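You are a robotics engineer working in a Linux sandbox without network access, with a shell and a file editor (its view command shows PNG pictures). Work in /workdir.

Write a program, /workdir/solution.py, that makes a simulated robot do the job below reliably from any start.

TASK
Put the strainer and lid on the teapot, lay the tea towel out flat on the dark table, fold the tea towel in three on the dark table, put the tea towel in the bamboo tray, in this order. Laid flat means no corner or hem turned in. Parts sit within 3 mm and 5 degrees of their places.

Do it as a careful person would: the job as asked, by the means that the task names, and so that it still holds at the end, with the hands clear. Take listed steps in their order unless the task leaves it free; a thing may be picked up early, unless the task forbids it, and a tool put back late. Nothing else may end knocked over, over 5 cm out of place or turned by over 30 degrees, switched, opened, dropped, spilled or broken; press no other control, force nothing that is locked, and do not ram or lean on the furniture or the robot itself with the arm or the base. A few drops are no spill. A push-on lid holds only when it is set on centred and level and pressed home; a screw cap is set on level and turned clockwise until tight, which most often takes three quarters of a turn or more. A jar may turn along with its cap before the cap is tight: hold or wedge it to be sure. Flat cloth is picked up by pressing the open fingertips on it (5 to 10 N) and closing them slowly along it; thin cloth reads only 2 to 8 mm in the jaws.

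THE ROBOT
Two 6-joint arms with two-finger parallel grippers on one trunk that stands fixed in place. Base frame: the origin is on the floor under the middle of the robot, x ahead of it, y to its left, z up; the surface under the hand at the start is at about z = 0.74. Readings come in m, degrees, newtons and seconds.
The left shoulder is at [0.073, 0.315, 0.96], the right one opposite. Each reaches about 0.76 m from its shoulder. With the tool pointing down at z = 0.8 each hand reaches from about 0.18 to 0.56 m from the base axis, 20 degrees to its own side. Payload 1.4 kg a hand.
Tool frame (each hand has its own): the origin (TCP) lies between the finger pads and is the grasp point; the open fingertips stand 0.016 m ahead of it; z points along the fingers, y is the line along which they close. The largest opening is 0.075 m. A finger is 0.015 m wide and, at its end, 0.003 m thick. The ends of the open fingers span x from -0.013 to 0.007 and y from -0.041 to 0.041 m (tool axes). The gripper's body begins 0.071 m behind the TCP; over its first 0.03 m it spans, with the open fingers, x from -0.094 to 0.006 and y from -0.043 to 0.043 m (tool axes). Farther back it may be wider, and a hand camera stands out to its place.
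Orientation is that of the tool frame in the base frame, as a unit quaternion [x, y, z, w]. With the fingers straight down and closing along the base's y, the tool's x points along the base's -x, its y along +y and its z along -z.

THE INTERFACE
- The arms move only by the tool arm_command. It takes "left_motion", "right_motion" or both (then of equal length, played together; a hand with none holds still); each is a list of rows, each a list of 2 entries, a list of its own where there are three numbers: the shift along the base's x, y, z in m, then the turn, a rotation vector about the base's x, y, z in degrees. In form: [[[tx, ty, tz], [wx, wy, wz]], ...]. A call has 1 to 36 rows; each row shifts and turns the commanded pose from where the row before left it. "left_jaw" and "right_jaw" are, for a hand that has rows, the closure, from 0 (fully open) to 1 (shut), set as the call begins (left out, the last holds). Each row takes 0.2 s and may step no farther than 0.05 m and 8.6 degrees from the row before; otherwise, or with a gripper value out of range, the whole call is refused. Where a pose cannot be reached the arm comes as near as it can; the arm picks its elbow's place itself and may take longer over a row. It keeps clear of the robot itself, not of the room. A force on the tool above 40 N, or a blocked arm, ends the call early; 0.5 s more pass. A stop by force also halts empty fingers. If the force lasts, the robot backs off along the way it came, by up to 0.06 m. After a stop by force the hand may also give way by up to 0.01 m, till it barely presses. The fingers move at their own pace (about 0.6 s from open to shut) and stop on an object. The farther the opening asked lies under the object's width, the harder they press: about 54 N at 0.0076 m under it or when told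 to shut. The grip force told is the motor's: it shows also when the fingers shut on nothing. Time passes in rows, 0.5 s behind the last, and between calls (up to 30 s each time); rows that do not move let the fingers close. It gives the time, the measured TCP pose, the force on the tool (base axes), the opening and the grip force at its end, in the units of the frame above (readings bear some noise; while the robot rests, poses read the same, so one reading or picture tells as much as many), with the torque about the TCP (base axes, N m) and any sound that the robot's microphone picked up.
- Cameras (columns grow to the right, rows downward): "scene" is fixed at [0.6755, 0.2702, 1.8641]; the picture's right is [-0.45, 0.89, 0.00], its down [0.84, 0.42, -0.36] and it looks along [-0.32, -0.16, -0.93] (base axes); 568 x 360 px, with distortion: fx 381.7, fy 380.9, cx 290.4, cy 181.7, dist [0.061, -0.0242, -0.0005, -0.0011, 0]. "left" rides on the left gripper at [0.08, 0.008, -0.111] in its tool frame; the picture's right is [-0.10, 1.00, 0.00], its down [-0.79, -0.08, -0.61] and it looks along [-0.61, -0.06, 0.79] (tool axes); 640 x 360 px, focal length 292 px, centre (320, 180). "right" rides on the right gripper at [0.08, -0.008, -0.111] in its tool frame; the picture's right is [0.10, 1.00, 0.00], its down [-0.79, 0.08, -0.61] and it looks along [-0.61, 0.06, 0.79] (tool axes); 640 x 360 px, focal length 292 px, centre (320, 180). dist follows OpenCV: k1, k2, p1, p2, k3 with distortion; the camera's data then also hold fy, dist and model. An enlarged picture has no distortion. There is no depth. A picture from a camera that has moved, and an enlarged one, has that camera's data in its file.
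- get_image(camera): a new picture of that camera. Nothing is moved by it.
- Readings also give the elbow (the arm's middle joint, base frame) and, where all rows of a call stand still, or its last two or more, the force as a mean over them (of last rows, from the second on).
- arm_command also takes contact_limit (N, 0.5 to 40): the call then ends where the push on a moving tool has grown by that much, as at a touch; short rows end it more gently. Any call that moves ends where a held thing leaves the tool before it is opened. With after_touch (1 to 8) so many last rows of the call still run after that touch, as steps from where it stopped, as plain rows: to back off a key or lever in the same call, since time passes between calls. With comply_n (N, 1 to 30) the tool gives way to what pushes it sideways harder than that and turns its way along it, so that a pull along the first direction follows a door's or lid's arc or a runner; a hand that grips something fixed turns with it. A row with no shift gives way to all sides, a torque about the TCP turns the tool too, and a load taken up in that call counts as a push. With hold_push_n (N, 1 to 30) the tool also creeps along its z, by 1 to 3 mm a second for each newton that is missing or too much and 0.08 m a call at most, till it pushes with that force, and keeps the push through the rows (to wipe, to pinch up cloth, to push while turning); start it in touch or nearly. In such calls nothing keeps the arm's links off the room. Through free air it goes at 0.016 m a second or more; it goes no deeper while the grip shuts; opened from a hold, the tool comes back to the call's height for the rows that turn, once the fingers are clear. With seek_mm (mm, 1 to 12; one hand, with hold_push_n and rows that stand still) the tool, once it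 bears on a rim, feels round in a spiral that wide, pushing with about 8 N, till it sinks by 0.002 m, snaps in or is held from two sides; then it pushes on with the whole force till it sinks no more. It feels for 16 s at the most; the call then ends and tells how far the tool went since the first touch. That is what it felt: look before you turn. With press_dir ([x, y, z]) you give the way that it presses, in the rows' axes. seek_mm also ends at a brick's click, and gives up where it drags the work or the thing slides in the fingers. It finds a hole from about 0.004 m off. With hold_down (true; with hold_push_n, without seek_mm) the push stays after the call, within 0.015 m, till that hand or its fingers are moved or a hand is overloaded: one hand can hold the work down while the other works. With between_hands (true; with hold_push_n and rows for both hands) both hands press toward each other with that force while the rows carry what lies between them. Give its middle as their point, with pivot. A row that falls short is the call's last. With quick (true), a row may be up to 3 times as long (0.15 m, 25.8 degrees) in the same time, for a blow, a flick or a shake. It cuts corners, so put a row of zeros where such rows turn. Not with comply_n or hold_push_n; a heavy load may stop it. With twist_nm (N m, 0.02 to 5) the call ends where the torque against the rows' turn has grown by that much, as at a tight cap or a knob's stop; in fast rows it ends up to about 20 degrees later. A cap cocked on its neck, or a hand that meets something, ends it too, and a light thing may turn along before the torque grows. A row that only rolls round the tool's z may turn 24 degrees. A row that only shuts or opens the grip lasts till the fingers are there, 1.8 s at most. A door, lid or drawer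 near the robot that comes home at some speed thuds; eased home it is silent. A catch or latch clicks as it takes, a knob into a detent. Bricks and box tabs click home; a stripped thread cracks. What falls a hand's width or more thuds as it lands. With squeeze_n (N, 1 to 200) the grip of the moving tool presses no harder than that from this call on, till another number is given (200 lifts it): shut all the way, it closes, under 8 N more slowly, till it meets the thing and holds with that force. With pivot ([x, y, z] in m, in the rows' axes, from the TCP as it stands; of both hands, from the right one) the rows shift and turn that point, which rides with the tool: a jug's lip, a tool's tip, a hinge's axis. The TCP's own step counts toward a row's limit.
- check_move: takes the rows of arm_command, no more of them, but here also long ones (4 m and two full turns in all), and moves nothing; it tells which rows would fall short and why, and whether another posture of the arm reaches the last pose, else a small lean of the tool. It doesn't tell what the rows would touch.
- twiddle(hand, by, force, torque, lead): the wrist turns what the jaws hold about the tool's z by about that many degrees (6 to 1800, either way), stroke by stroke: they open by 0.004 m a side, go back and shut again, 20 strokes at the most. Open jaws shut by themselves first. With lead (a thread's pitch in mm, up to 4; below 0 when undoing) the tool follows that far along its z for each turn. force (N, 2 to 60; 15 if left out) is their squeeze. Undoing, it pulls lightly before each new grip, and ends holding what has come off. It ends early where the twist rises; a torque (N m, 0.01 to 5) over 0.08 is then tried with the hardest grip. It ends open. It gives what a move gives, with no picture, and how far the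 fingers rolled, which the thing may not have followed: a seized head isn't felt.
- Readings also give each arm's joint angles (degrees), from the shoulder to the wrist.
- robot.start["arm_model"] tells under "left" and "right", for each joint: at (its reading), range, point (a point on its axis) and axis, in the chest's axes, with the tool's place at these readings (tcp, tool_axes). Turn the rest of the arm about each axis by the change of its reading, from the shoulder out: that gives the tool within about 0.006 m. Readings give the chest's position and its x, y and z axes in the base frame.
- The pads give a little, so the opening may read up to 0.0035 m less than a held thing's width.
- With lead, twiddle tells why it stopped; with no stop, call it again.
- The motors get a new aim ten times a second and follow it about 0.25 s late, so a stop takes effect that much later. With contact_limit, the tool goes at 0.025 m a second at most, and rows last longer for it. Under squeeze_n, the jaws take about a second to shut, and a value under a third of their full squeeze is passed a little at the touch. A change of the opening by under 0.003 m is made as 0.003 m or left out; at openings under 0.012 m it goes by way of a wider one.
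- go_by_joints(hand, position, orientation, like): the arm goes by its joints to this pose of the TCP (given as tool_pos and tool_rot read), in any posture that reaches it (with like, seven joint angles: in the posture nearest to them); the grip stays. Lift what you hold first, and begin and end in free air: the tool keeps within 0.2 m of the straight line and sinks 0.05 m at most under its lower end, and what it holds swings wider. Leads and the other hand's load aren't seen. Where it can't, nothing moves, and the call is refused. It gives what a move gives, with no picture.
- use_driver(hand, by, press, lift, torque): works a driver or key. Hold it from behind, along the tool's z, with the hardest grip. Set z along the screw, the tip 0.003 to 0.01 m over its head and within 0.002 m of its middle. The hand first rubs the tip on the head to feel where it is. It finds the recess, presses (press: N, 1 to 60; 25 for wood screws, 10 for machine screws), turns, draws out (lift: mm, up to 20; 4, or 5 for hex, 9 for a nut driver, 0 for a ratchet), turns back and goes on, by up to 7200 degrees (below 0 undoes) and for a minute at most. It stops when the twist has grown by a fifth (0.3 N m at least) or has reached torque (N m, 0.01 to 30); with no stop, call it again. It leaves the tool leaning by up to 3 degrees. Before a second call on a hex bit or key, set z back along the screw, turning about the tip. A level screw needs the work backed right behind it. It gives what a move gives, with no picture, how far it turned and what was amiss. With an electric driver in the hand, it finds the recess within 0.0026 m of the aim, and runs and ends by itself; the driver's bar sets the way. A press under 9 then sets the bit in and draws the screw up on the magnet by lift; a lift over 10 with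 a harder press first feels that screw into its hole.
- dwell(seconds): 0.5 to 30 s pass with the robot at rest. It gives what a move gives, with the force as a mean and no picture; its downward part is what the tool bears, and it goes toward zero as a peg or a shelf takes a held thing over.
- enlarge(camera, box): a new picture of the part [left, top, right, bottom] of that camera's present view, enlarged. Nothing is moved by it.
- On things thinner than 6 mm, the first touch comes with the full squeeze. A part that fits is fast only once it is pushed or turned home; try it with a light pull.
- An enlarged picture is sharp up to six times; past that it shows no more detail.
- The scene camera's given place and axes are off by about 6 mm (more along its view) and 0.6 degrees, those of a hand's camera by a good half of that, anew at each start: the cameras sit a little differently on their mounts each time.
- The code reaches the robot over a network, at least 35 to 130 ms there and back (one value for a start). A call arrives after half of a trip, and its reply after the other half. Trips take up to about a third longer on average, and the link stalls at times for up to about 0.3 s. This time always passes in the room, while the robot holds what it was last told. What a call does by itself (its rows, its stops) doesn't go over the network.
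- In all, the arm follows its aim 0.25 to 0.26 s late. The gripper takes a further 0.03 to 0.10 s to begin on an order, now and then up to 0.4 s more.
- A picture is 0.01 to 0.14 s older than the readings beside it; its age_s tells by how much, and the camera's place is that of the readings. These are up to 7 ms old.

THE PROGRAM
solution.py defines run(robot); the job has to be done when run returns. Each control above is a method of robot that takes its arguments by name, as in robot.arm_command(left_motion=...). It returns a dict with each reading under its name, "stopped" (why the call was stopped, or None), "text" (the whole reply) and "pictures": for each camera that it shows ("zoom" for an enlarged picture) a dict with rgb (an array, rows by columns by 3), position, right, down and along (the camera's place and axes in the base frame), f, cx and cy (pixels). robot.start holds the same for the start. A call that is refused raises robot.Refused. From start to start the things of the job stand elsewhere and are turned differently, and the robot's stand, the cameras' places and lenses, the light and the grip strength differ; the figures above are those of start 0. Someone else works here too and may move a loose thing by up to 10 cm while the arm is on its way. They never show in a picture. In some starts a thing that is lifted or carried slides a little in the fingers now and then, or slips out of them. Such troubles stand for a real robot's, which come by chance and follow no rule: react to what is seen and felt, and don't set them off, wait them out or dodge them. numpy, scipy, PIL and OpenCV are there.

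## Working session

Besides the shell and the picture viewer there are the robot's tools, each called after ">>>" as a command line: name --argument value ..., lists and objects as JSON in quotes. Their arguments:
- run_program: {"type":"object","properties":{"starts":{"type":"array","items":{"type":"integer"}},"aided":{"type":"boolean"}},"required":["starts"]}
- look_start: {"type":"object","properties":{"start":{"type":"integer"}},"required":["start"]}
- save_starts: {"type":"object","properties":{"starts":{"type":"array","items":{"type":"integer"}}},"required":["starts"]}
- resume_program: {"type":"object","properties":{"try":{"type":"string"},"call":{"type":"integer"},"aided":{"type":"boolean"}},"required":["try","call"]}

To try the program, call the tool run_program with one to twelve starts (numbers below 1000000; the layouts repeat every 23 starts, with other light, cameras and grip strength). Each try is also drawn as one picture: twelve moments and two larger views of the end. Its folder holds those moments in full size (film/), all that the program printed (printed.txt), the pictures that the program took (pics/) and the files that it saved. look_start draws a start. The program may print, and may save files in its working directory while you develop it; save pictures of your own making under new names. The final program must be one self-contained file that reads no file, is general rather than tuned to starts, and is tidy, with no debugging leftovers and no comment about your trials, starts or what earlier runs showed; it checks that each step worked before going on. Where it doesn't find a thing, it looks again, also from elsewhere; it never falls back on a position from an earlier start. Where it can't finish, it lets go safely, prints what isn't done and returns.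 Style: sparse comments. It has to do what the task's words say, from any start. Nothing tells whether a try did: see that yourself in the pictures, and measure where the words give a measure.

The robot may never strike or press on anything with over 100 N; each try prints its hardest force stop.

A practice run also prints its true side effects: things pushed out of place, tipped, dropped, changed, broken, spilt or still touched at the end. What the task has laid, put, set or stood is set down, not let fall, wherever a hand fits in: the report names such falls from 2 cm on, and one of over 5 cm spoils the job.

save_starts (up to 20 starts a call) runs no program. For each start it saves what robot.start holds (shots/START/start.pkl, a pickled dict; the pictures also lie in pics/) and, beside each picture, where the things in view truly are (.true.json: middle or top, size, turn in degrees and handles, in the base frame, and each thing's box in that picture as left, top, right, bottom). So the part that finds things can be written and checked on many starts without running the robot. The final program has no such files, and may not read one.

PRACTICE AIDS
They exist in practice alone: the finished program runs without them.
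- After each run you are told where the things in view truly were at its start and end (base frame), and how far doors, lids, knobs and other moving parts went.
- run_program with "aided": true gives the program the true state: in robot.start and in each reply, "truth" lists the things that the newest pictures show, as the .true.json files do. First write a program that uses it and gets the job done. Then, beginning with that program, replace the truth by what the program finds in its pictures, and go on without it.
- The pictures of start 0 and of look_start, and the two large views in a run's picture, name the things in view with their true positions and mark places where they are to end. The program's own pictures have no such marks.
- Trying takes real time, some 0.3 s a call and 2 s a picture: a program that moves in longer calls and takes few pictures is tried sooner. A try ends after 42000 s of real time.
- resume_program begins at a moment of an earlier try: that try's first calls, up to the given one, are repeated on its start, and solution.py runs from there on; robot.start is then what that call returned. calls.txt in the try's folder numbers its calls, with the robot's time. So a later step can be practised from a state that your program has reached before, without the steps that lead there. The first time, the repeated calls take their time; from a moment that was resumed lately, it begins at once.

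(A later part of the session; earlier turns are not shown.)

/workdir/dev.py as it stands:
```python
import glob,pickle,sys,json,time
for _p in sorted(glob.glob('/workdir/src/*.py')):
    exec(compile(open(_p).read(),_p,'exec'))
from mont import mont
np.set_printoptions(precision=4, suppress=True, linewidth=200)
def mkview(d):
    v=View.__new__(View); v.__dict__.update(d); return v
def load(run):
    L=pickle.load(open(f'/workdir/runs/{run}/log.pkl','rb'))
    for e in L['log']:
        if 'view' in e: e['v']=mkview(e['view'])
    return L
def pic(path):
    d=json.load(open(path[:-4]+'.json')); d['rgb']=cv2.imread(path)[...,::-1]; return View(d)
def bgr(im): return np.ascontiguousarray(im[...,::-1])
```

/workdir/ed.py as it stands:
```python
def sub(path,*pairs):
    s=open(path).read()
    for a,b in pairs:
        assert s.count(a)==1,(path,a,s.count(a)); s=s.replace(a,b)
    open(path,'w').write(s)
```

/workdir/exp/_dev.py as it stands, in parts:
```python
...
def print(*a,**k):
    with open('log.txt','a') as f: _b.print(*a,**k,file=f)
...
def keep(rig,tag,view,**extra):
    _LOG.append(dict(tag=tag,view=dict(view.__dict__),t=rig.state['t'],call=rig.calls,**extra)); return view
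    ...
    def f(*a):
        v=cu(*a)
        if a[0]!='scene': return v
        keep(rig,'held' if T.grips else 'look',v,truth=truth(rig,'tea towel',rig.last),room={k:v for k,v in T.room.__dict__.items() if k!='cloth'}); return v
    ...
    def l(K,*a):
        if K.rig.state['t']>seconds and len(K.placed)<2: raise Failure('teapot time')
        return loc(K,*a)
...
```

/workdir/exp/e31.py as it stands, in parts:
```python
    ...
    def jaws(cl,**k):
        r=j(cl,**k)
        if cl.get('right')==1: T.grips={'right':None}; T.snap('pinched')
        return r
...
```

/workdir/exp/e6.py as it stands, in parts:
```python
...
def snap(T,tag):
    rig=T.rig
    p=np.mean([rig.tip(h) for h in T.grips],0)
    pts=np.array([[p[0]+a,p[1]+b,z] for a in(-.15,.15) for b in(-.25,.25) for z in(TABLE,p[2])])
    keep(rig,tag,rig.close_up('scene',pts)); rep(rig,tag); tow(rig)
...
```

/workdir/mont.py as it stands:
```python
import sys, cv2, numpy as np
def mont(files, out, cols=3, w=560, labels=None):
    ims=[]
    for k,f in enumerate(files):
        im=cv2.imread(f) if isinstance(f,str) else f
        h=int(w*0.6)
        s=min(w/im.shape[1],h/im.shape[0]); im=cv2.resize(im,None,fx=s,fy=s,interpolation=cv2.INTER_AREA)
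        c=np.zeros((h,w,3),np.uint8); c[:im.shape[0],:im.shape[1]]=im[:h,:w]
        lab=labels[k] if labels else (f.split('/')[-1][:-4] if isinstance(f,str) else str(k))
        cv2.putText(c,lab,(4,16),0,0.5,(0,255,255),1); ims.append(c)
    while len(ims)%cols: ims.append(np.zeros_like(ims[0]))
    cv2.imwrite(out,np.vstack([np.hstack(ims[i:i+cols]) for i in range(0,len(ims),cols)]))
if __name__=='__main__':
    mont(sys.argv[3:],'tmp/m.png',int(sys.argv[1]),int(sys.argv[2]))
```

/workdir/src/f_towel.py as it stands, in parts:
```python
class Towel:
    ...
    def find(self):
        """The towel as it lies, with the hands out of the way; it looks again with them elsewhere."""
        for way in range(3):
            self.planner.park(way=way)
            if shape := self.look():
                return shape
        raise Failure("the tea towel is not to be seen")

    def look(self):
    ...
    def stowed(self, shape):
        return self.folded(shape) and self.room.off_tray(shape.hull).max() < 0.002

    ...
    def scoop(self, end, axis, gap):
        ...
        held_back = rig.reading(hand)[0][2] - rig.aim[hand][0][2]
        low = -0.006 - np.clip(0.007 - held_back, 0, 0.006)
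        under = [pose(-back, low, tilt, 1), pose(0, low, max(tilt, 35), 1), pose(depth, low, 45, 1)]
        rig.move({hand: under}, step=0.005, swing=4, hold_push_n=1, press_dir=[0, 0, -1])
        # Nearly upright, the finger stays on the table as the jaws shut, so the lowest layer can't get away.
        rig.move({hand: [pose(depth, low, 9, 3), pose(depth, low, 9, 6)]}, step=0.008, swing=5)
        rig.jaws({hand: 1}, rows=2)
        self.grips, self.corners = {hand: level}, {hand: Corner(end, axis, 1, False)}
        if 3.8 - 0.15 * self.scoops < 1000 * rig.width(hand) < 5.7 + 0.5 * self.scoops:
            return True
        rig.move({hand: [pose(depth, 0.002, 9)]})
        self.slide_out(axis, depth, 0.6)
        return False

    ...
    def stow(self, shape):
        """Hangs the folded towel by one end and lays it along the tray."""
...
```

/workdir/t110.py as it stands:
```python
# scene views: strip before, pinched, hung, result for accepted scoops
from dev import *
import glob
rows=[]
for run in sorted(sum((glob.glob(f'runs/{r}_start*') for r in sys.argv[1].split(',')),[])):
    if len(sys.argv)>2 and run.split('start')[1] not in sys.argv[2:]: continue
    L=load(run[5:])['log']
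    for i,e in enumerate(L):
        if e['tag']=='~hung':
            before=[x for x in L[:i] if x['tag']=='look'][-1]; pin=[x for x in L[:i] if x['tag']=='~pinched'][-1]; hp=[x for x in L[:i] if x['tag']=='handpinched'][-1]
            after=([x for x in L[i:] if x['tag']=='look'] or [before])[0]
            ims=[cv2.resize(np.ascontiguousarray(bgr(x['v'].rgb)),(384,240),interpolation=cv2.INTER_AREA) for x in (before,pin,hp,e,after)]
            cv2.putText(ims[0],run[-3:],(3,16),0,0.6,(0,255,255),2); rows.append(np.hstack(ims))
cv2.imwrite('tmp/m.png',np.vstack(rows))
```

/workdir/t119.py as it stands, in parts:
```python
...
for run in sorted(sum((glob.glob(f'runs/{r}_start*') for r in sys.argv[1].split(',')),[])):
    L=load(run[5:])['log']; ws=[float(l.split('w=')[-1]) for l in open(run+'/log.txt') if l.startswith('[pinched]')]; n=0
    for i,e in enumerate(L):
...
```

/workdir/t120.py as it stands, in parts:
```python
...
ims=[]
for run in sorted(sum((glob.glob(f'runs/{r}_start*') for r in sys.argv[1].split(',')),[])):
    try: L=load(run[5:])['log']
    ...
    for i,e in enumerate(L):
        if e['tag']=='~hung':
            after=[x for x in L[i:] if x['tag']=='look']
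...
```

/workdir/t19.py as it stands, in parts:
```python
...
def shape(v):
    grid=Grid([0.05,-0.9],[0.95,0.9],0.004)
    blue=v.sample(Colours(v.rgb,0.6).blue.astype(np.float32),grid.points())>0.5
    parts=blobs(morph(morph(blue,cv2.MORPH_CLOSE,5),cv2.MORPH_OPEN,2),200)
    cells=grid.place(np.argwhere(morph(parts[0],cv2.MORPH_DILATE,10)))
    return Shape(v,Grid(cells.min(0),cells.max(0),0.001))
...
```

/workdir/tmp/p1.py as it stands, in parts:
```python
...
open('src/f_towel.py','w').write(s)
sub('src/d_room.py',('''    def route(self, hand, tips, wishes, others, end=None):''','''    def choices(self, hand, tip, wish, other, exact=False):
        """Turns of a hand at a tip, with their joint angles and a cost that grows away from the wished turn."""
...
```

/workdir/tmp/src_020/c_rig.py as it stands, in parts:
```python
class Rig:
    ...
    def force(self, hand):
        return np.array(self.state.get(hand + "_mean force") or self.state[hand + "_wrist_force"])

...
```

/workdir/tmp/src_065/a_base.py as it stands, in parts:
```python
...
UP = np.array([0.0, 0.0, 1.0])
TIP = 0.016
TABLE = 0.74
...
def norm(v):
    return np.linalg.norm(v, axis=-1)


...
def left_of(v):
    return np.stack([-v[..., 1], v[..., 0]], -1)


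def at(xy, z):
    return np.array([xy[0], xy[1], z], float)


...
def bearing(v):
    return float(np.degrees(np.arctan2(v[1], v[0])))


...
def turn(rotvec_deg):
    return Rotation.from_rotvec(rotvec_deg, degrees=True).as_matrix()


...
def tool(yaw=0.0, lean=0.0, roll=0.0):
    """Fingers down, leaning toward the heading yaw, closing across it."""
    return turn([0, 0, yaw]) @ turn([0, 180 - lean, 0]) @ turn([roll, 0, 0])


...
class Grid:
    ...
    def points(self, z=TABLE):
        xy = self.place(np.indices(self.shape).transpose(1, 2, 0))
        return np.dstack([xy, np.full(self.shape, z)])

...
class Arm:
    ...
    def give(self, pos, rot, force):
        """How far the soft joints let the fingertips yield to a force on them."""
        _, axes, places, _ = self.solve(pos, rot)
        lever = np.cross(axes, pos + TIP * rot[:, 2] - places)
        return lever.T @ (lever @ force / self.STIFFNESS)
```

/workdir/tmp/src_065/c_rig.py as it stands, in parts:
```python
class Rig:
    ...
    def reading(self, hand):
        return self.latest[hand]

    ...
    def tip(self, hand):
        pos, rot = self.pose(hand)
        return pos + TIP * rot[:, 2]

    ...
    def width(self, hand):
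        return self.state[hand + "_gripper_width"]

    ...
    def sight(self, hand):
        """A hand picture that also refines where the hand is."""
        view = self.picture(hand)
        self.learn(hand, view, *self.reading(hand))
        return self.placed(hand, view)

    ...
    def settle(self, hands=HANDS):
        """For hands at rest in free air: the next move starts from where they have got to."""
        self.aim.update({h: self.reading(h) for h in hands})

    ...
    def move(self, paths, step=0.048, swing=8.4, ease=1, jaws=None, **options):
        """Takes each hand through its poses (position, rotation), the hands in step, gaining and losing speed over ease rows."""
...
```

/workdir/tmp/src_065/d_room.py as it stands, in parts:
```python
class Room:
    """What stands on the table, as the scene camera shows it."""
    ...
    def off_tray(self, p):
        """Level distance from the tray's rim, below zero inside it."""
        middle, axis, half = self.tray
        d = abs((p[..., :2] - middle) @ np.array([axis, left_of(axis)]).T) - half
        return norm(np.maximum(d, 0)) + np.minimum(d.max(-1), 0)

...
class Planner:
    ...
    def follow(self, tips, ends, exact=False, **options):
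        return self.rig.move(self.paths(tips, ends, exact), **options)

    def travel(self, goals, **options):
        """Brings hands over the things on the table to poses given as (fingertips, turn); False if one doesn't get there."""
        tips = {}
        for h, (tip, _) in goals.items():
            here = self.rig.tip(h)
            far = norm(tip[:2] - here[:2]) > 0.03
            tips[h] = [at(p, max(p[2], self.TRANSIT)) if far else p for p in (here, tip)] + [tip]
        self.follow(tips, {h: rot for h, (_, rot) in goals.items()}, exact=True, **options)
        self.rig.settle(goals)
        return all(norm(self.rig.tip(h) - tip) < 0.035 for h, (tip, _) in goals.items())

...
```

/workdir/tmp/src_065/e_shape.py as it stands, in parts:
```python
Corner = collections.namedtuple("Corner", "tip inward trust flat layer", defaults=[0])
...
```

```bash
cd /workdir; python3 t110.py 070 435 425 429; grep -n "LOOK" runs/070_start435/log.txt | head -8 | cut -c1-120; ls shots | tr '\n' ' '
```

```text
48:LOOK 0 t=74 real=158 call=69 area=0.024 box=[0.268 0.143] flat=False 
54:LOOK 1 t=102 real=239 call=83 area=0.051 box=[0.419 0.212] flat=False 
63:LOOK 2 t=136 real=354 call=100 area=0.068 box=[0.492 0.222] flat=False 
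70:LOOK 3 t=172 real=452 call=117 area=0.120 box=[0.422 0.299] flat=True ready
74:LOOK 3h t=186 real=486 call=126 area=0.111 box=[0.383 0.36 ] flat=False 
77:LOOK 4 t=199 real=521 call=132 area=0.040 box=[0.307 0.139] flat=False 
81:LOOK 5 t=216 real=562 call=141 area=0.040 box=[0.307 0.139] flat=False 
88:LOOK 6 t=252 real=700 call=162 area=0.052 box=[0.315 0.246] flat=False 
0 1 10 11 12 13 14 15 16 17 18 19 2 20 21 22 23 24 25 26 27 28 29 3 30 31 32 326 33 334 34 35 36 37 38 39 397 4 404 407 418 435 5 6 7 8 9 
```

View /workdir/tmp/m.png

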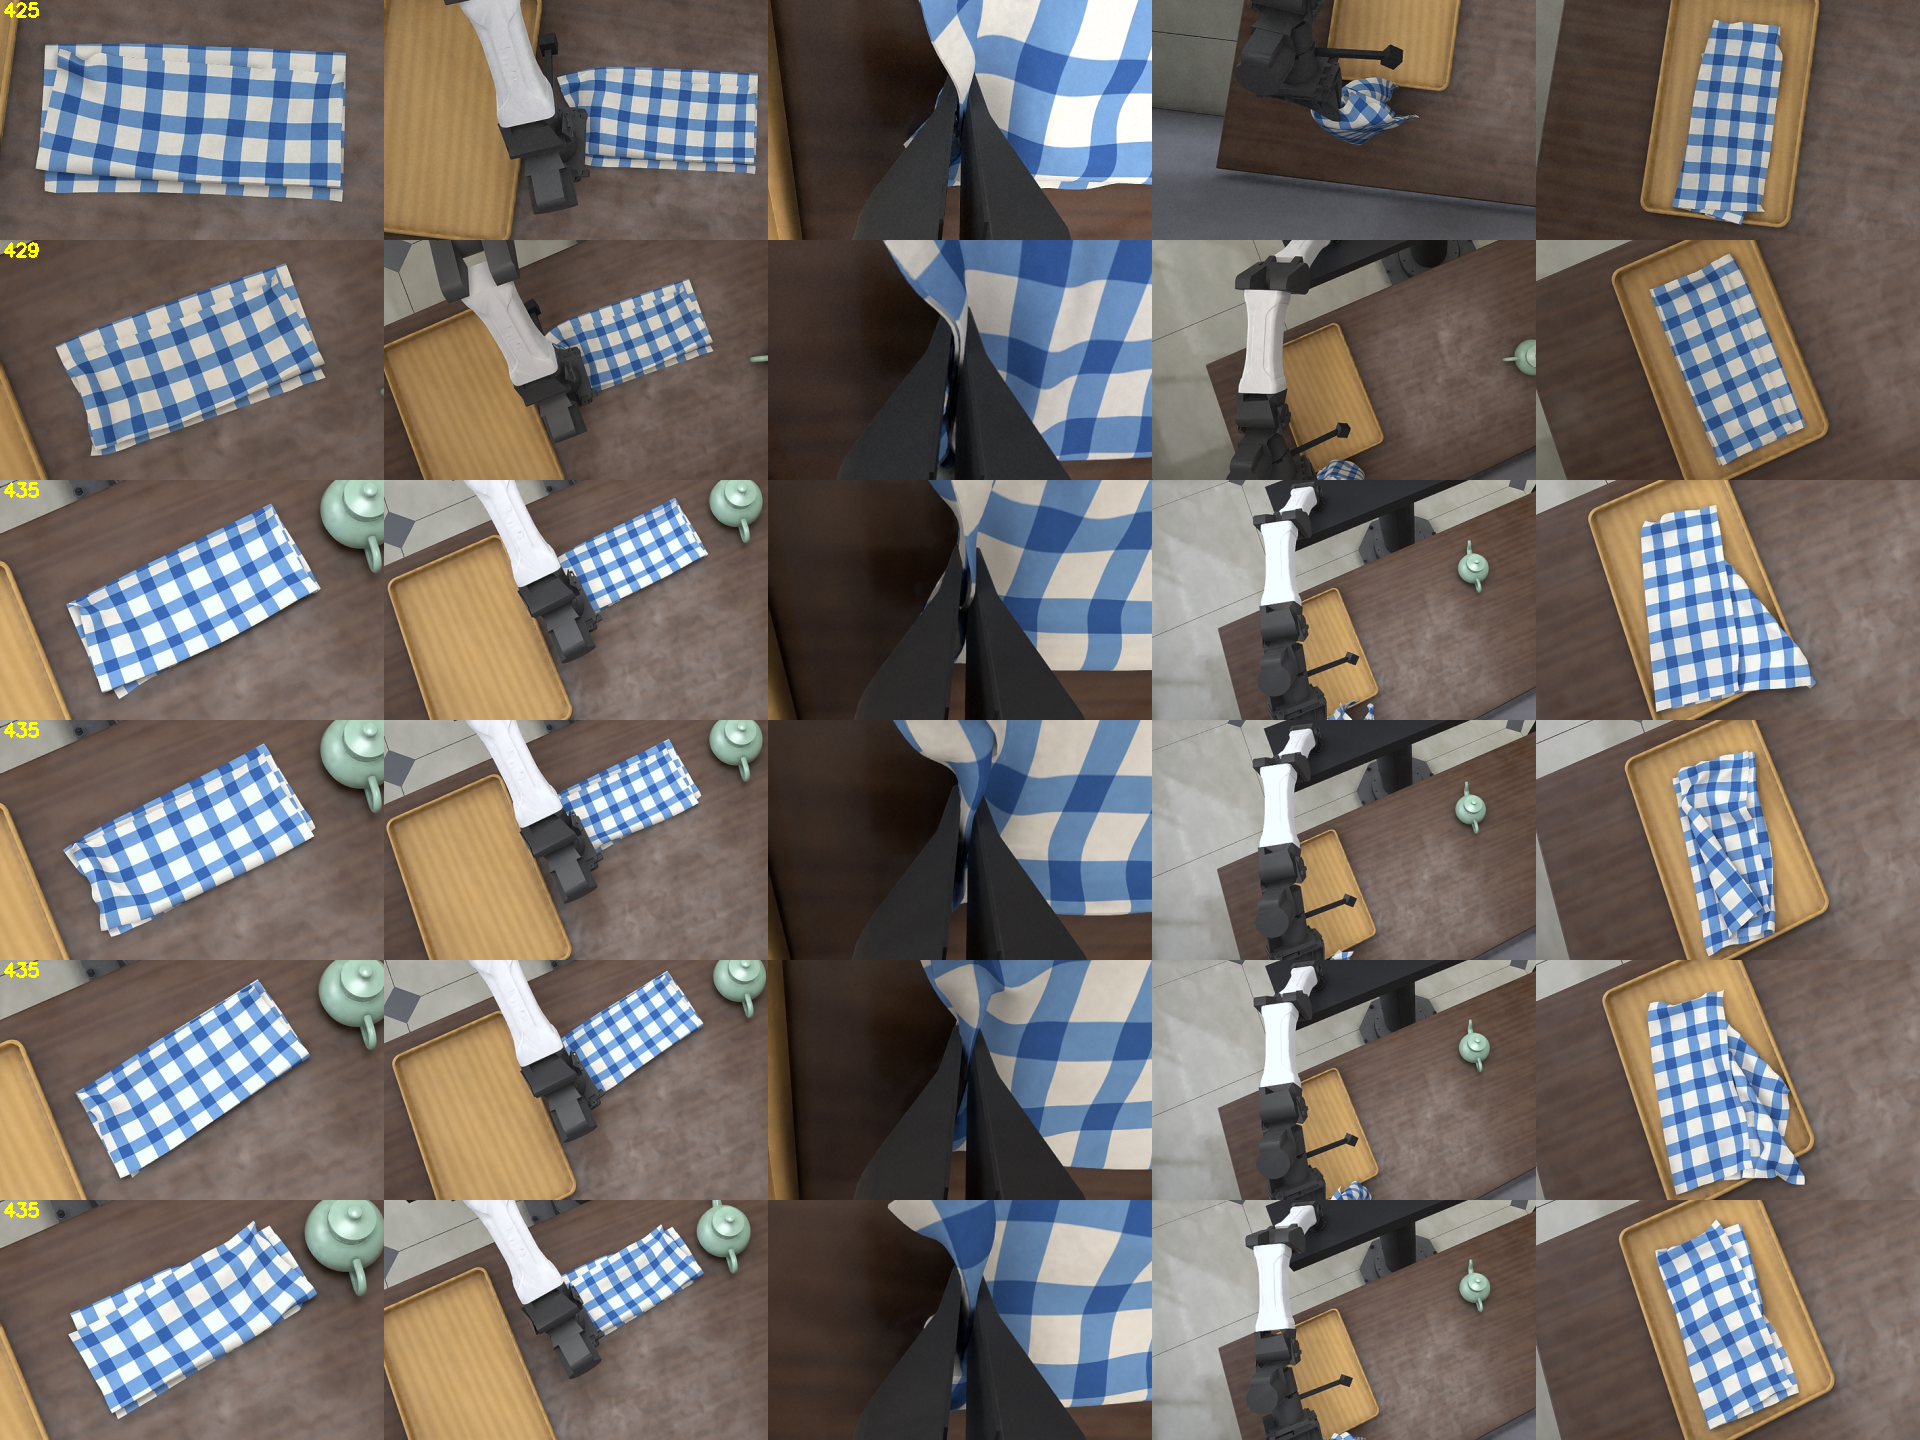

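```bash
cd /workdir; cp -r src tmp/src_070; python3 - <<'E'
from ed import sub
sub('src/d_room.py',("""        self.follow(tips, {h: rot for h, (_, rot) in goals.items()}, exact=True, **options)
        self.rig.settle(goals)
""","""        ends = {h: rot for h, (_, rot) in goals.items()}
        if self.follow(tips, ends, exact=True, **options) == "fell short":
            self.follow({h: points[-1:] for h, points in tips.items() if norm((self.rig.tip(h) - points[-1])[:2]) < 0.03}, ends, exact=True)
        self.rig.settle(goals)
"""))
E
grep -n "travel(" src/*.py | cut -c1-170; cat t114.py; cat ed.py
```

```text
src/d_room.py:211:    def travel(self, goals, **options):
src/d_room.py:229:            self.travel(goals)
src/f_teapot.py:92:        if not self.planner.travel({self.HAND: (pos + TIP * rot[:, 2] + 0.045 * UP, rot)}, jaws={self.HAND: 0}):
src/f_teapot.py:176:        self.planner.travel({hand: (tip + 0.025 * UP, rot)})
src/f_towel.py:56:        self.planner.travel({hand: self.rig.polar(hand, SIDE[hand] * bearing(out), radius, 0.98, lean)}, jaws={hand: 0})
src/f_towel.py:99:            elif self.planner.travel({h: (at(spots[h][0], self.HOVER), rots[h]) for h in hands}, jaws={h: spots[h][2] for h in hands}):
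src/f_towel.py:458:        if self.planner.travel({"right": (at(spot, self.HOVER), rots["right"])}, jaws={"right": 0.3}):
src/f_towel.py:477:        if not self.planner.travel({hand: (pos + TIP * rot[:, 2], rot)}, jaws={hand: 0.4}):
# resumed stow experiments: strip, open, pinched, lifted, result
from dev import *
import glob
rows=[]
for run in sorted(glob.glob('runs/*_start*')):
    if not int(sys.argv[1])<=int(run[5:8])<=int(sys.argv[2]): continue
    print('==',run[5:],*[l.rstrip()[:170] for l in open(run+'/log.txt') if l.startswith(('JOB','  CORNERS h','    SHUT','Traceback')) or 'Error' in l or 'Mishap' in l],sep='\n')
    L=load(run[5:])['log']; last=lambda t:([x for x in L if x['tag']==t] or [None])[-1]
    looks=[x for x in L if x['tag']=='look']; t=looks[-1].get('truth')
    if t: print('  open',t['lies_open'],((np.array(t['own_corners'])-t['centre'])*1000).round().astype(int).tolist())
    ims=[cv2.resize(np.ascontiguousarray(bgr(x['v'].rgb)),(320,190),interpolation=cv2.INTER_AREA) if x else np.zeros((190,320,3),np.uint8) for x in (looks[-2] if len(looks)>1 else None,last('handopen'),last('handpinched'),last('handlift'),looks[-1])]
    cv2.putText(ims[0],run[5:8],(3,16),0,0.6,(0,255,255),2); rows.append(np.hstack(ims))
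cv2.imwrite('tmp/m.png',np.vstack(rows))
def sub(path,*pairs):
    s=open(path).read()
    for a,b in pairs:
        assert s.count(a)==1,(path,a,s.count(a)); s=s.replace(a,b)
    open(path,'w').write(s)
```

```bash
cd /workdir; cp tmp/src_070/d_room.py src/; python3 - <<'E'
from ed import sub
sub('src/f_towel.py',("""        if not self.planner.travel({hand: (pos + TIP * rot[:, 2], rot)}, jaws={hand: 0.4}):
            return False
""","""        self.planner.travel({hand: (pos + TIP * rot[:, 2], rot)}, jaws={hand: 0.4})
        if norm((rig.pos(hand) - pos)[:2]) > 0.03:
            return False
"""),("< 5.7 + 0.5 * self.scoops:","< 8 + 0.5 * self.scoops:"),("self.room.off_tray(shape.hull).max() < 0.002","self.room.off_tray(shape.hull).max() < -0.004"))
E
cat > exp/e33.py <<'E'
def scoopv(T,end,axis,gap,depth=.022,fix45=0,fix9=0,last=9,force=1):
    rig,hand=T.rig,'right'
    level,end=tool(bearing(axis)-90),end+left_of(axis)*(0.005,0,-0.01)[T.scoops%3]
    back,tilt=np.interp(gap,[0.015,0.03],[0.007,0.014]),np.interp(gap,[0.02,0.052],[20,45])
    def pose(along,z,tilt,force=0):
        rot=turn(at(-tilt*left_of(axis),0))@level
        pos=at(end+along*axis,TABLE+z)+rot@[0,0.0255*np.sign(rot[2,1]),-TIP]
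        return pos-rig.arms[hand].give(pos,rot,force*UP),rot
    def finger(tag):
        p,r=rig.pose(hand); f=p+r@[0,-(rig.width(hand)/2+.003)*np.sign(r[2,1]),TIP]
        print('    SHUT-',tag,'depth %.0f z %.1f tilt %.0f'%((f[:2]-end)@axis*1000,(f[2]-TABLE)*1000,np.degrees(np.arccos(-r[2,2]))),rig.force(hand).round(0)); return (f[:2]-end)@axis
    pos,rot=pose(-back,0.09,tilt)
    T.planner.travel({hand:(pos+TIP*rot[:,2],rot)},jaws={hand:0.4}); rig.sight(hand)
    rig.move({hand:[pose(-back,0.026,tilt)]},step=0.04); rig.settle([hand])
    rig.move({hand:[pose(-back,0,tilt),pose(-back,-0.006,tilt,force)]},step=0.008); finger('down gap %.3f'%gap)
    held_back=rig.reading(hand)[0][2]-rig.aim[hand][0][2]
    low=-0.006-np.clip(0.007-held_back,0,0.006)
    rig.move({hand:[pose(-back,low,tilt,force),pose(0,low,max(tilt,35),force),pose(depth,low,45,force)]},step=0.005,swing=4,hold_push_n=force,press_dir=[0,0,-1]); d=finger('pushed')
    if fix45:
        depth+=np.clip(fix45-d,0,.016); rig.move({hand:[pose(depth,low,45,force)]},step=0.005,hold_push_n=force,press_dir=[0,0,-1]); d=finger('fixed')
    keep(rig,'handopen',rig.look(hand,[160,90,480,270]))
    rig.move({hand:[pose(depth,low,last,3),pose(depth,low,last,6)]},step=0.008,swing=5); d=finger('upright')
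    if fix9:
        depth+=np.clip(fix9-d,0,.016); rig.move({hand:[pose(depth,low,last,6)]},step=0.005); finger('fixed')
    rig.jaws({hand:1},rows=2); finger('shut')
    T.grips,T.corners={hand:level},{hand:Corner(end,axis,1,False)}
    T.snap('pinched')
    return True
def var(T,**k):
    T.scoops=1; T.scoop=lambda e,a,g:scoopv(T,e,a,g,**k)
    T.stow(T.find())
FIRST=74; S='070_start435'
JOBS=[(S,'var',dict()),(S,'var',dict(fix45=.018)),(S,'var',dict(fix9=.022)),(S,'var',dict(force=3,fix45=.018))]
E
python3 build.py exp/_res.py exp/_stow.py exp/e33.py; sed -n 138,143p runs/070_start435/calls.txt; grep -n "nudge\|stow" runs/070_start435/log.txt | head -4
```

```text
138 211.1 s arm_command
139 216.1 s arm_command
140 216.3 s get_image
141 216.9 s enlarge
142 220.0 s arm_command
143 220.1 s get_image
79:   nudge -> None t 211.1
80:   stow -> None t 211.1
87:   stow -> None t 249.4
139:   stow -> None t 482.2
```

>>> resume_program --try "runs/070_start435" --call 141 --aided true

```text
start 435: the program ran to its end; ended at 271 s after 42 calls; force stops 0; side effects: none; picture: runs/074_start435/film.png
truly, at the start (base frame, m): teapot middle [0.468, 0.095, 0.778], turned -16.0 degrees; tea strainer middle [0.414, 0.454, 0.77], turned 95.0 degrees; teapot lid middle [0.401, 0.255, 0.757], turned 0.0 degrees; tea towel middle [0.509, -0.153, 0.761], its own corners [[0.428, -0.064, 0.741], [0.457, -0.166, 0.741], [0.625, -0.223, 0.741], [0.499, -0.21, 0.789]], 21% lying open; dark table top [0.585, -0.1, 0.74], turned -90.0 degrees; towel tray top [0.51, -0.46, 0.746], turned -90.0 degrees; bamboo tray middle [0.51, -0.46, 0.751], turned -90.0 degrees
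truly, at the end (base frame, m): teapot middle [0.468, 0.095, 0.778], turned -16.0 degrees; tea strainer middle [0.469, 0.095, 0.796], turned 46.0 degrees; teapot lid middle [0.469, 0.095, 0.836], turned -20.0 degrees; tea towel middle [0.558, -0.454, 0.757], its own corners [[0.676, -0.383, 0.759], [0.608, -0.441, 0.747], [0.419, -0.41, 0.747], [0.674, -0.471, 0.763]], 34% lying open; dark table top [0.585, -0.1, 0.74], turned -90.0 degrees; towel tray top [0.51, -0.46, 0.746], turned -90.0 degrees; bamboo tray middle [0.51, -0.46, 0.751], turned -90.0 degrees
```

>>> resume_program --try "runs/070_start435" --call 141 --aided true

```text
start 435: the program ran to its end; ended at 253 s after 26 calls; force stops 0; side effects: none; picture: runs/075_start435/film.png
truly, at the start (base frame, m): teapot middle [0.468, 0.095, 0.778], turned -16.0 degrees; tea strainer middle [0.414, 0.454, 0.77], turned 95.0 degrees; teapot lid middle [0.401, 0.255, 0.757], turned 0.0 degrees; tea towel middle [0.509, -0.153, 0.761], its own corners [[0.428, -0.064, 0.741], [0.457, -0.166, 0.741], [0.625, -0.223, 0.741], [0.499, -0.21, 0.789]], 21% lying open; dark table top [0.585, -0.1, 0.74], turned -90.0 degrees; towel tray top [0.51, -0.46, 0.746], turned -90.0 degrees; bamboo tray middle [0.51, -0.46, 0.751], turned -90.0 degrees
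truly, at the end (base frame, m): teapot middle [0.468, 0.095, 0.778], turned -16.0 degrees; teapot lid middle [0.469, 0.095, 0.836], turned -20.0 degrees; tea towel middle [0.527, -0.456, 0.751], its own corners [[0.676, -0.531, 0.747], [0.394, -0.512, 0.748], [0.373, -0.387, 0.758], [0.666, -0.408, 0.773]], 35% lying open; dark table top [0.585, -0.1, 0.74], turned -90.0 degrees; towel tray top [0.51, -0.46, 0.746], turned -90.0 degrees; bamboo tray middle [0.51, -0.46, 0.751], turned -90.0 degrees
```

>>> resume_program --try "runs/070_start435" --call 141 --aided true

```text
start 435: the program ran to its end; ended at 257 s after 26 calls; force stops 0; side effects: none; picture: runs/076_start435/film.png
truly, at the start (base frame, m): teapot middle [0.468, 0.095, 0.778], turned -16.0 degrees; tea strainer middle [0.414, 0.454, 0.77], turned 95.0 degrees; teapot lid middle [0.401, 0.255, 0.757], turned 0.0 degrees; tea towel middle [0.509, -0.153, 0.761], its own corners [[0.428, -0.064, 0.741], [0.457, -0.166, 0.741], [0.625, -0.223, 0.741], [0.499, -0.21, 0.789]], 21% lying open; dark table top [0.585, -0.1, 0.74], turned -90.0 degrees; towel tray top [0.51, -0.46, 0.746], turned -90.0 degrees; bamboo tray middle [0.51, -0.46, 0.751], turned -90.0 degrees
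truly, at the end (base frame, m): teapot middle [0.468, 0.095, 0.778], turned -16.0 degrees; teapot lid middle [0.469, 0.095, 0.836], turned -20.0 degrees; tea towel middle [0.529, -0.457, 0.752], its own corners [[0.665, -0.55, 0.752], [0.386, -0.504, 0.752], [0.391, -0.368, 0.765], [0.679, -0.43, 0.761]], 32% lying open; dark table top [0.585, -0.1, 0.74], turned -90.0 degrees; towel tray top [0.51, -0.46, 0.746], turned -90.0 degrees; bamboo tray middle [0.51, -0.46, 0.751], turned -90.0 degrees
```

>>> resume_program --try "runs/070_start435" --call 141 --aided true

```text
start 435: the program ran to its end; ended at 253 s after 26 calls; force stops 0; side effects: none; picture: runs/077_start435/film.png
truly, at the start (base frame, m): teapot middle [0.468, 0.095, 0.778], turned -16.0 degrees; tea strainer middle [0.414, 0.454, 0.77], turned 95.0 degrees; teapot lid middle [0.401, 0.255, 0.757], turned 0.0 degrees; tea towel middle [0.509, -0.153, 0.761], its own corners [[0.428, -0.064, 0.741], [0.457, -0.166, 0.741], [0.625, -0.223, 0.741], [0.499, -0.21, 0.789]], 21% lying open; dark table top [0.585, -0.1, 0.74], turned -90.0 degrees; towel tray top [0.51, -0.46, 0.746], turned -90.0 degrees; bamboo tray middle [0.51, -0.46, 0.751], turned -90.0 degrees
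truly, at the end (base frame, m): teapot middle [0.468, 0.095, 0.778], turned -16.0 degrees; teapot lid middle [0.469, 0.095, 0.836], turned -20.0 degrees; tea towel middle [0.523, -0.456, 0.752], its own corners [[0.676, -0.54, 0.752], [0.392, -0.509, 0.75], [0.372, -0.377, 0.747], [0.66, -0.422, 0.774]], 33% lying open; dark table top [0.585, -0.1, 0.74], turned -90.0 degrees; towel tray top [0.51, -0.46, 0.746], turned -90.0 degrees; bamboo tray middle [0.51, -0.46, 0.751], turned -90.0 degrees
```

```bash
cd /workdir; python3 t114.py 74 77 | grep -v CORNERS | cut -c1-120
```

```text
==
074_start435
JOB 0 ('070_start435', 'var', {}) 00:47:04
    SHUT- down gap 0.041 depth -14 z -6.2 tilt 37 [-6.  2.  3.]
    SHUT- pushed depth 8 z -6.8 tilt 44 [-8. -2.  5.]
    SHUT- upright depth 8 z -6.8 tilt 7 [ 7. -2. 11.]
    SHUT r z=0.736 F=11 lean=7 open=45 w=3.5
    SHUT- shut depth 31 z -5.1 tilt 8 [ 3. -2.  9.]
  open 0.34 [[118, 71, 2], [50, 13, -10], [-139, 44, -10], [116, -17, 6]]
==
075_start435
JOB 1 ('070_start435', 'var', {'fix45': 0.018}) 00:49:40
    SHUT- down gap 0.043 depth -11 z -5.2 tilt 38 [-11.   4.   4.]
    SHUT- pushed depth 11 z -6.1 tilt 43 [-10.   0.   6.]
    SHUT- fixed depth 13 z -5.6 tilt 44 [ 3. -6.  5.]
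    SHUT- upright depth 25 z -6.1 tilt 9 [ 8. -1. 10.]
    SHUT r z=0.738 F=10 lean=9 open=44 w=4.9
    SHUT- shut depth 40 z -5.0 tilt 8 [ 1. -2. 10.]
  open 0.35 [[149, -75, -4], [-133, -56, -3], [-154, 69, 7], [139, 48, 22]]
==
076_start435
JOB 2 ('070_start435', 'var', {'fix9': 0.022}) 00:52:17
    SHUT- down gap 0.043 depth -11 z -5.8 tilt 38 [ 4. -1.  4.]
    SHUT- pushed depth 11 z -6.6 tilt 44 [-11.   2.   5.]
    SHUT- upright depth 17 z -6.4 tilt 9 [ 5. -1. 10.]
    SHUT- fixed depth 17 z -6.6 tilt 8 [ 1. -2. 11.]
    SHUT r z=0.737 F=11 lean=8 open=45 w=6.7
    SHUT- shut depth 40 z -5.7 tilt 9 [-2. -2.  9.]
  open 0.32 [[136, -93, 0], [-143, -47, 0], [-138, 89, 13], [150, 27, 9]]
==
077_start435
JOB 3 ('070_start435', 'var', {'force': 3, 'fix45': 0.018}) 00:54:49
    SHUT- down gap 0.043 depth -14 z -6.1 tilt 38 [-5.  3.  4.]
    SHUT- pushed depth 3 z -6.6 tilt 43 [ 7. -7.  5.]
    SHUT- fixed depth 11 z -6.4 tilt 43 [ 11. -13.   8.]
    SHUT- upright depth 30 z -6.6 tilt 9 [ 8. -1. 11.]
    SHUT r z=0.737 F=11 lean=9 open=44 w=4.9
    SHUT- shut depth 45 z -5.3 tilt 8 [ 4. -2. 10.]
  open 0.33 [[153, -84, 0], [-131, -53, -2], [-151, 79, -5], [137, 34, 22]]
```

View /workdir/tmp/m.png

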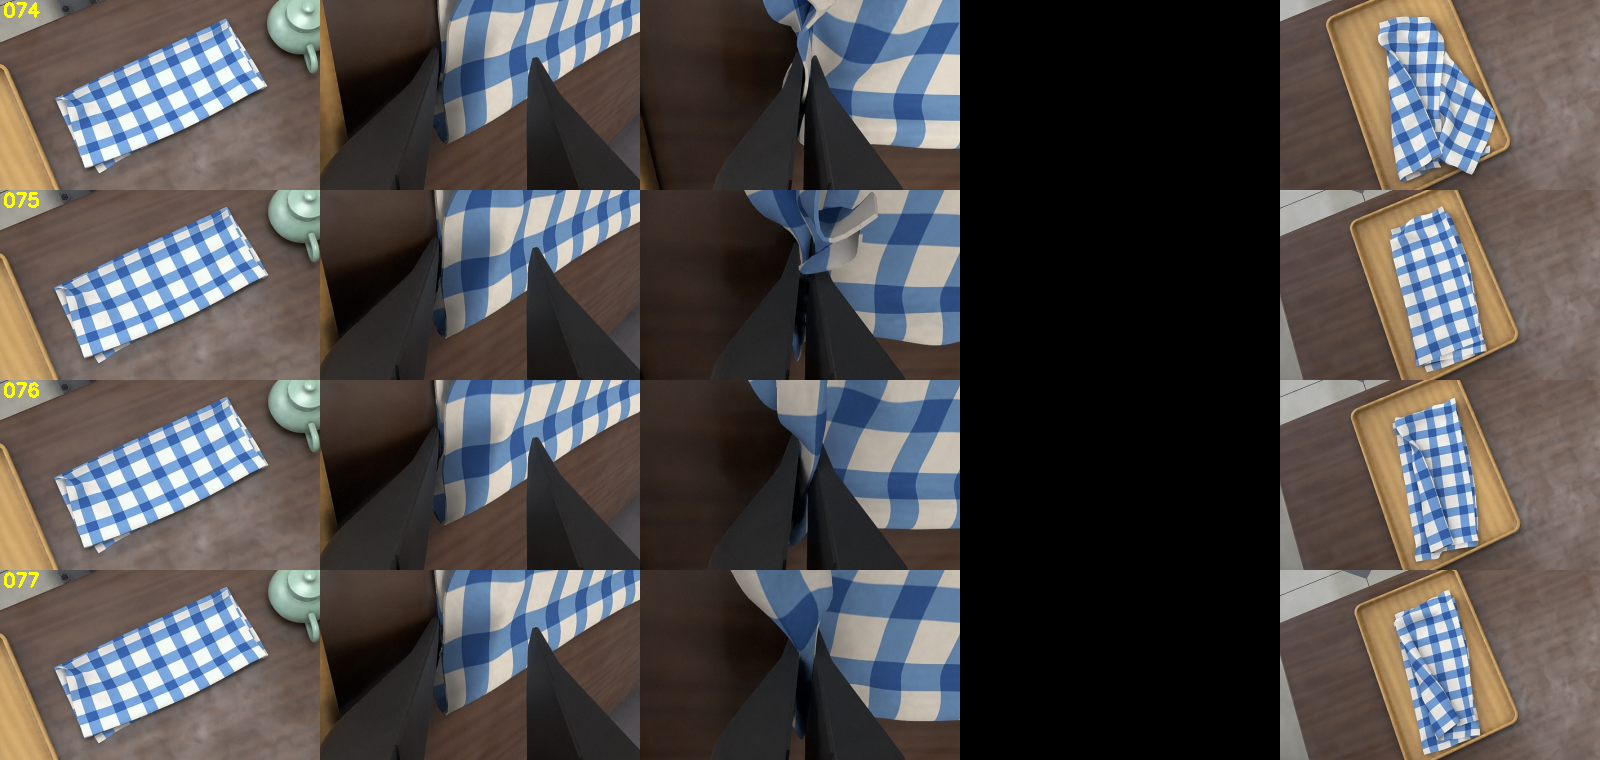

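```bash
cd /workdir; sed -e "s/if e\['tag'\]=='~hung':/if e['tag']=='~pinched':/" t120.py > t122.py; python3 t122.py 074,075,076,077 all | cut -c1-150 | uniq; for r in 075 076 077; do tail -9 runs/${r}_start435/moves.txt | head -6| cut -c1-150; done; grep -h CORNERS runs/07[4-7]*/log.txt
```

```text
074_start435 no 0.321 0.188 A0.0421 sq0.70 th0.07 off4 0.34 0.785 [0.09  0.192 0.263 0.088]
075_start435 OK 0.322 0.145 A0.0421 sq0.90 th0.43 off-14 0.35 0.773 [0.283 0.127 0.294 0.126]
076_start435 OK 0.311 0.139 A0.0389 sq0.90 th0.37 off-13 0.32 0.775 [0.283 0.137 0.295 0.121]
077_start435 OK 0.324 0.137 A0.0393 sq0.89 th0.30 off-14 0.33 0.774 [0.286 0.134 0.293 0.121]
13 t=234 n=2 | r tip=[ 0.506 -0.263  0.736] lag=[-11.   6. -18.] z=[ 0.   0.1 -1. ] F=[ 1. -2. 10.] w=4.9/54 
16 t=236 n=7 | r tip=[ 0.487 -0.238  0.928] lag=[ 5. -1. 11.] z=[ 0.1  0.3 -0.9] F=[-1. -0. -2.] w=4.6/54 
17 t=238 n=6 | r tip=[ 0.524 -0.22   1.069] lag=[-2.  1.  0.] z=[ 0.5  0.3 -0.8] F=[-4.  0. -4.] w=4.6/54 
18 t=241 n=8 | r tip=[ 0.744 -0.466  1.042] lag=[ 0. -5.  3.] z=[ 0.8 -0.3 -0.5] F=[-15.   4.  -5.] w=4.6/54 
20 t=246 n=15 | r tip=[ 0.432 -0.466  0.755] lag=[-7. -2. -8.] z=[ 0. -0. -1.] F=[-6.  3.  2.] w=4.3/54 
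21 t=247 n=1 | r tip=[ 0.431 -0.467  0.755] lag=[-6. -1. -8.] z=[ 0. -0. -1.] F=[1. 0. 0.] w=22.3/0 
13 t=238 n=2 | r tip=[ 0.508 -0.263  0.735] lag=[-12.   4. -19.] z=[ 0.   0.2 -1. ] F=[-2. -2.  9.] w=6.7/9 
16 t=241 n=7 | r tip=[ 0.491 -0.24   0.929] lag=[ 1.  2. 10.] z=[ 0.1  0.3 -0.9] F=[ 7. -1.  1.] w=4.3/54 
17 t=243 n=6 | r tip=[ 0.523 -0.218  1.068] lag=[-1. -1.  2.] z=[ 0.4  0.3 -0.8] F=[9. 1. 5.] w=4.3/54 
18 t=245 n=8 | r tip=[ 0.742 -0.464  1.046] lag=[ 2. -6. -2.] z=[ 0.8 -0.3 -0.5] F=[10. -4.  3.] w=4.1/54 
20 t=250 n=15 | r tip=[ 0.43  -0.463  0.753] lag=[-5. -5. -6.] z=[ 0. -0. -1.] F=[-6.  3.  2.] w=4.1/54 
21 t=251 n=1 | r tip=[ 0.428 -0.463  0.753] lag=[-4. -5. -6.] z=[ 0. -0. -1.] F=[-1.  1.  1.] w=22.0/0 
13 t=234 n=2 | r tip=[ 0.508 -0.258  0.735] lag=[-13.   9. -15.] z=[ 0.   0.1 -1. ] F=[ 4. -2. 10.] w=4.9/54 
16 t=237 n=7 | r tip=[ 0.489 -0.238  0.926] lag=[ 3. -0. 14.] z=[ 0.1  0.3 -0.9] F=[-6. -0. -3.] w=4.6/54 
17 t=238 n=6 | r tip=[ 0.525 -0.221  1.069] lag=[-3.  2.  0.] z=[ 0.5  0.3 -0.8] F=[-10.   1.  -8.] w=4.6/54 
18 t=241 n=8 | r tip=[ 0.744 -0.465  1.042] lag=[-0. -6.  3.] z=[ 0.8 -0.3 -0.5] F=[-3.  0.  1.] w=4.6/54 
20 t=246 n=15 | r tip=[ 0.432 -0.466  0.755] lag=[-7. -2. -7.] z=[ 0. -0. -1.] F=[-5.  2.  1.] w=4.3/54 
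21 t=247 n=1 | r tip=[ 0.432 -0.467  0.755] lag=[-7. -1. -7.] z=[ 0. -0. -1.] F=[-1.  1.  1.] w=22.3/0 
```

View /workdir/runs/077_start435/film.png

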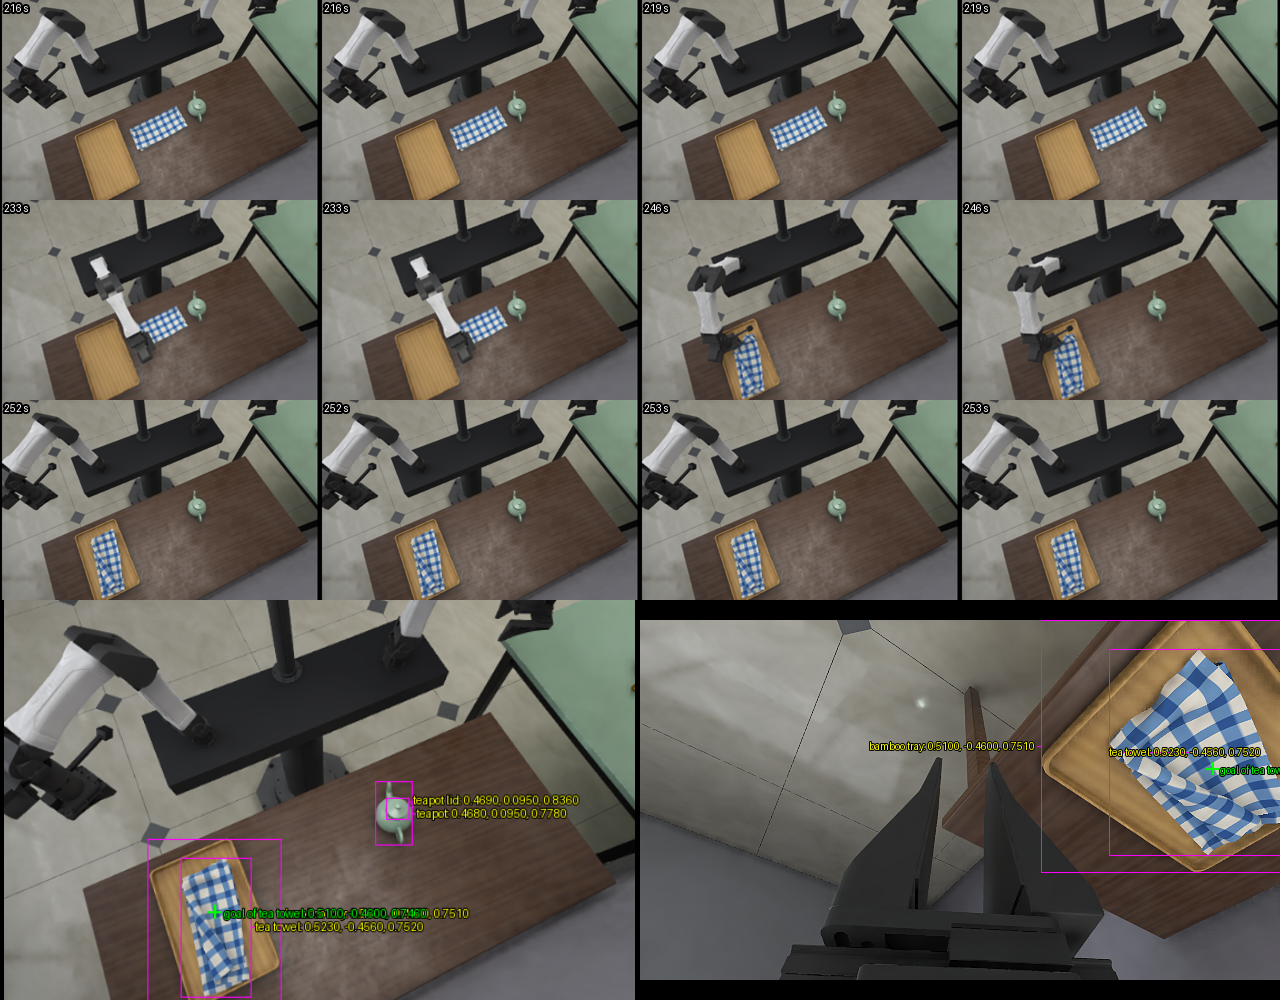

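```bash
cd /workdir; cat > t123.py <<'E'
from dev import *
import glob,re
ims=[]
for run in sorted(sum((glob.glob(f'runs/{r}_start*') for r in sys.argv[1].split(',')),[])):
    L=load(run[5:])['log']; ws=[float(l.split('w=')[-1]) for l in open(run+'/log.txt') if l.startswith('[pinched]')]; n=0
    for i,e in enumerate(L):
        if e['tag']=='handpinched':
            after=[x for x in L[i:] if x['tag']=='look'][0]; t=after.get('truth') or {}
            room=Room(); room.__dict__.update(after['room']); went=room.off_tray(np.array(t['centre']))<0
            C=np.array(t['own_corners']); d=[norm(C[k]-C[(k+1)%4]) for k in range(4)]
            im=cv2.resize(np.ascontiguousarray(bgr(e['v'].rgb))[60:300,220:420],(200,240),interpolation=cv2.INTER_AREA)
            cv2.putText(im,f"{run[5:8]}/{run[-3:]} w{ws[n]}",(3,216),0,0.5,(0,255,255),1)
            if went: cv2.putText(im,' '.join(f'{x*1000:.0f}' for x in d),(3,234),0,0.5,(0,255,255),1)
            ims.append(im); n+=1
N=9; cv2.imwrite('tmp/m.png',np.vstack([np.hstack((ims[i:i+N]+[0*ims[0]]*N)[:N]) for i in range(0,len(ims),N)]))
E
python3 t123.py 062,063,064,065,066,067,068,069,070,074,075,076,077
```

```text
(no output)
```

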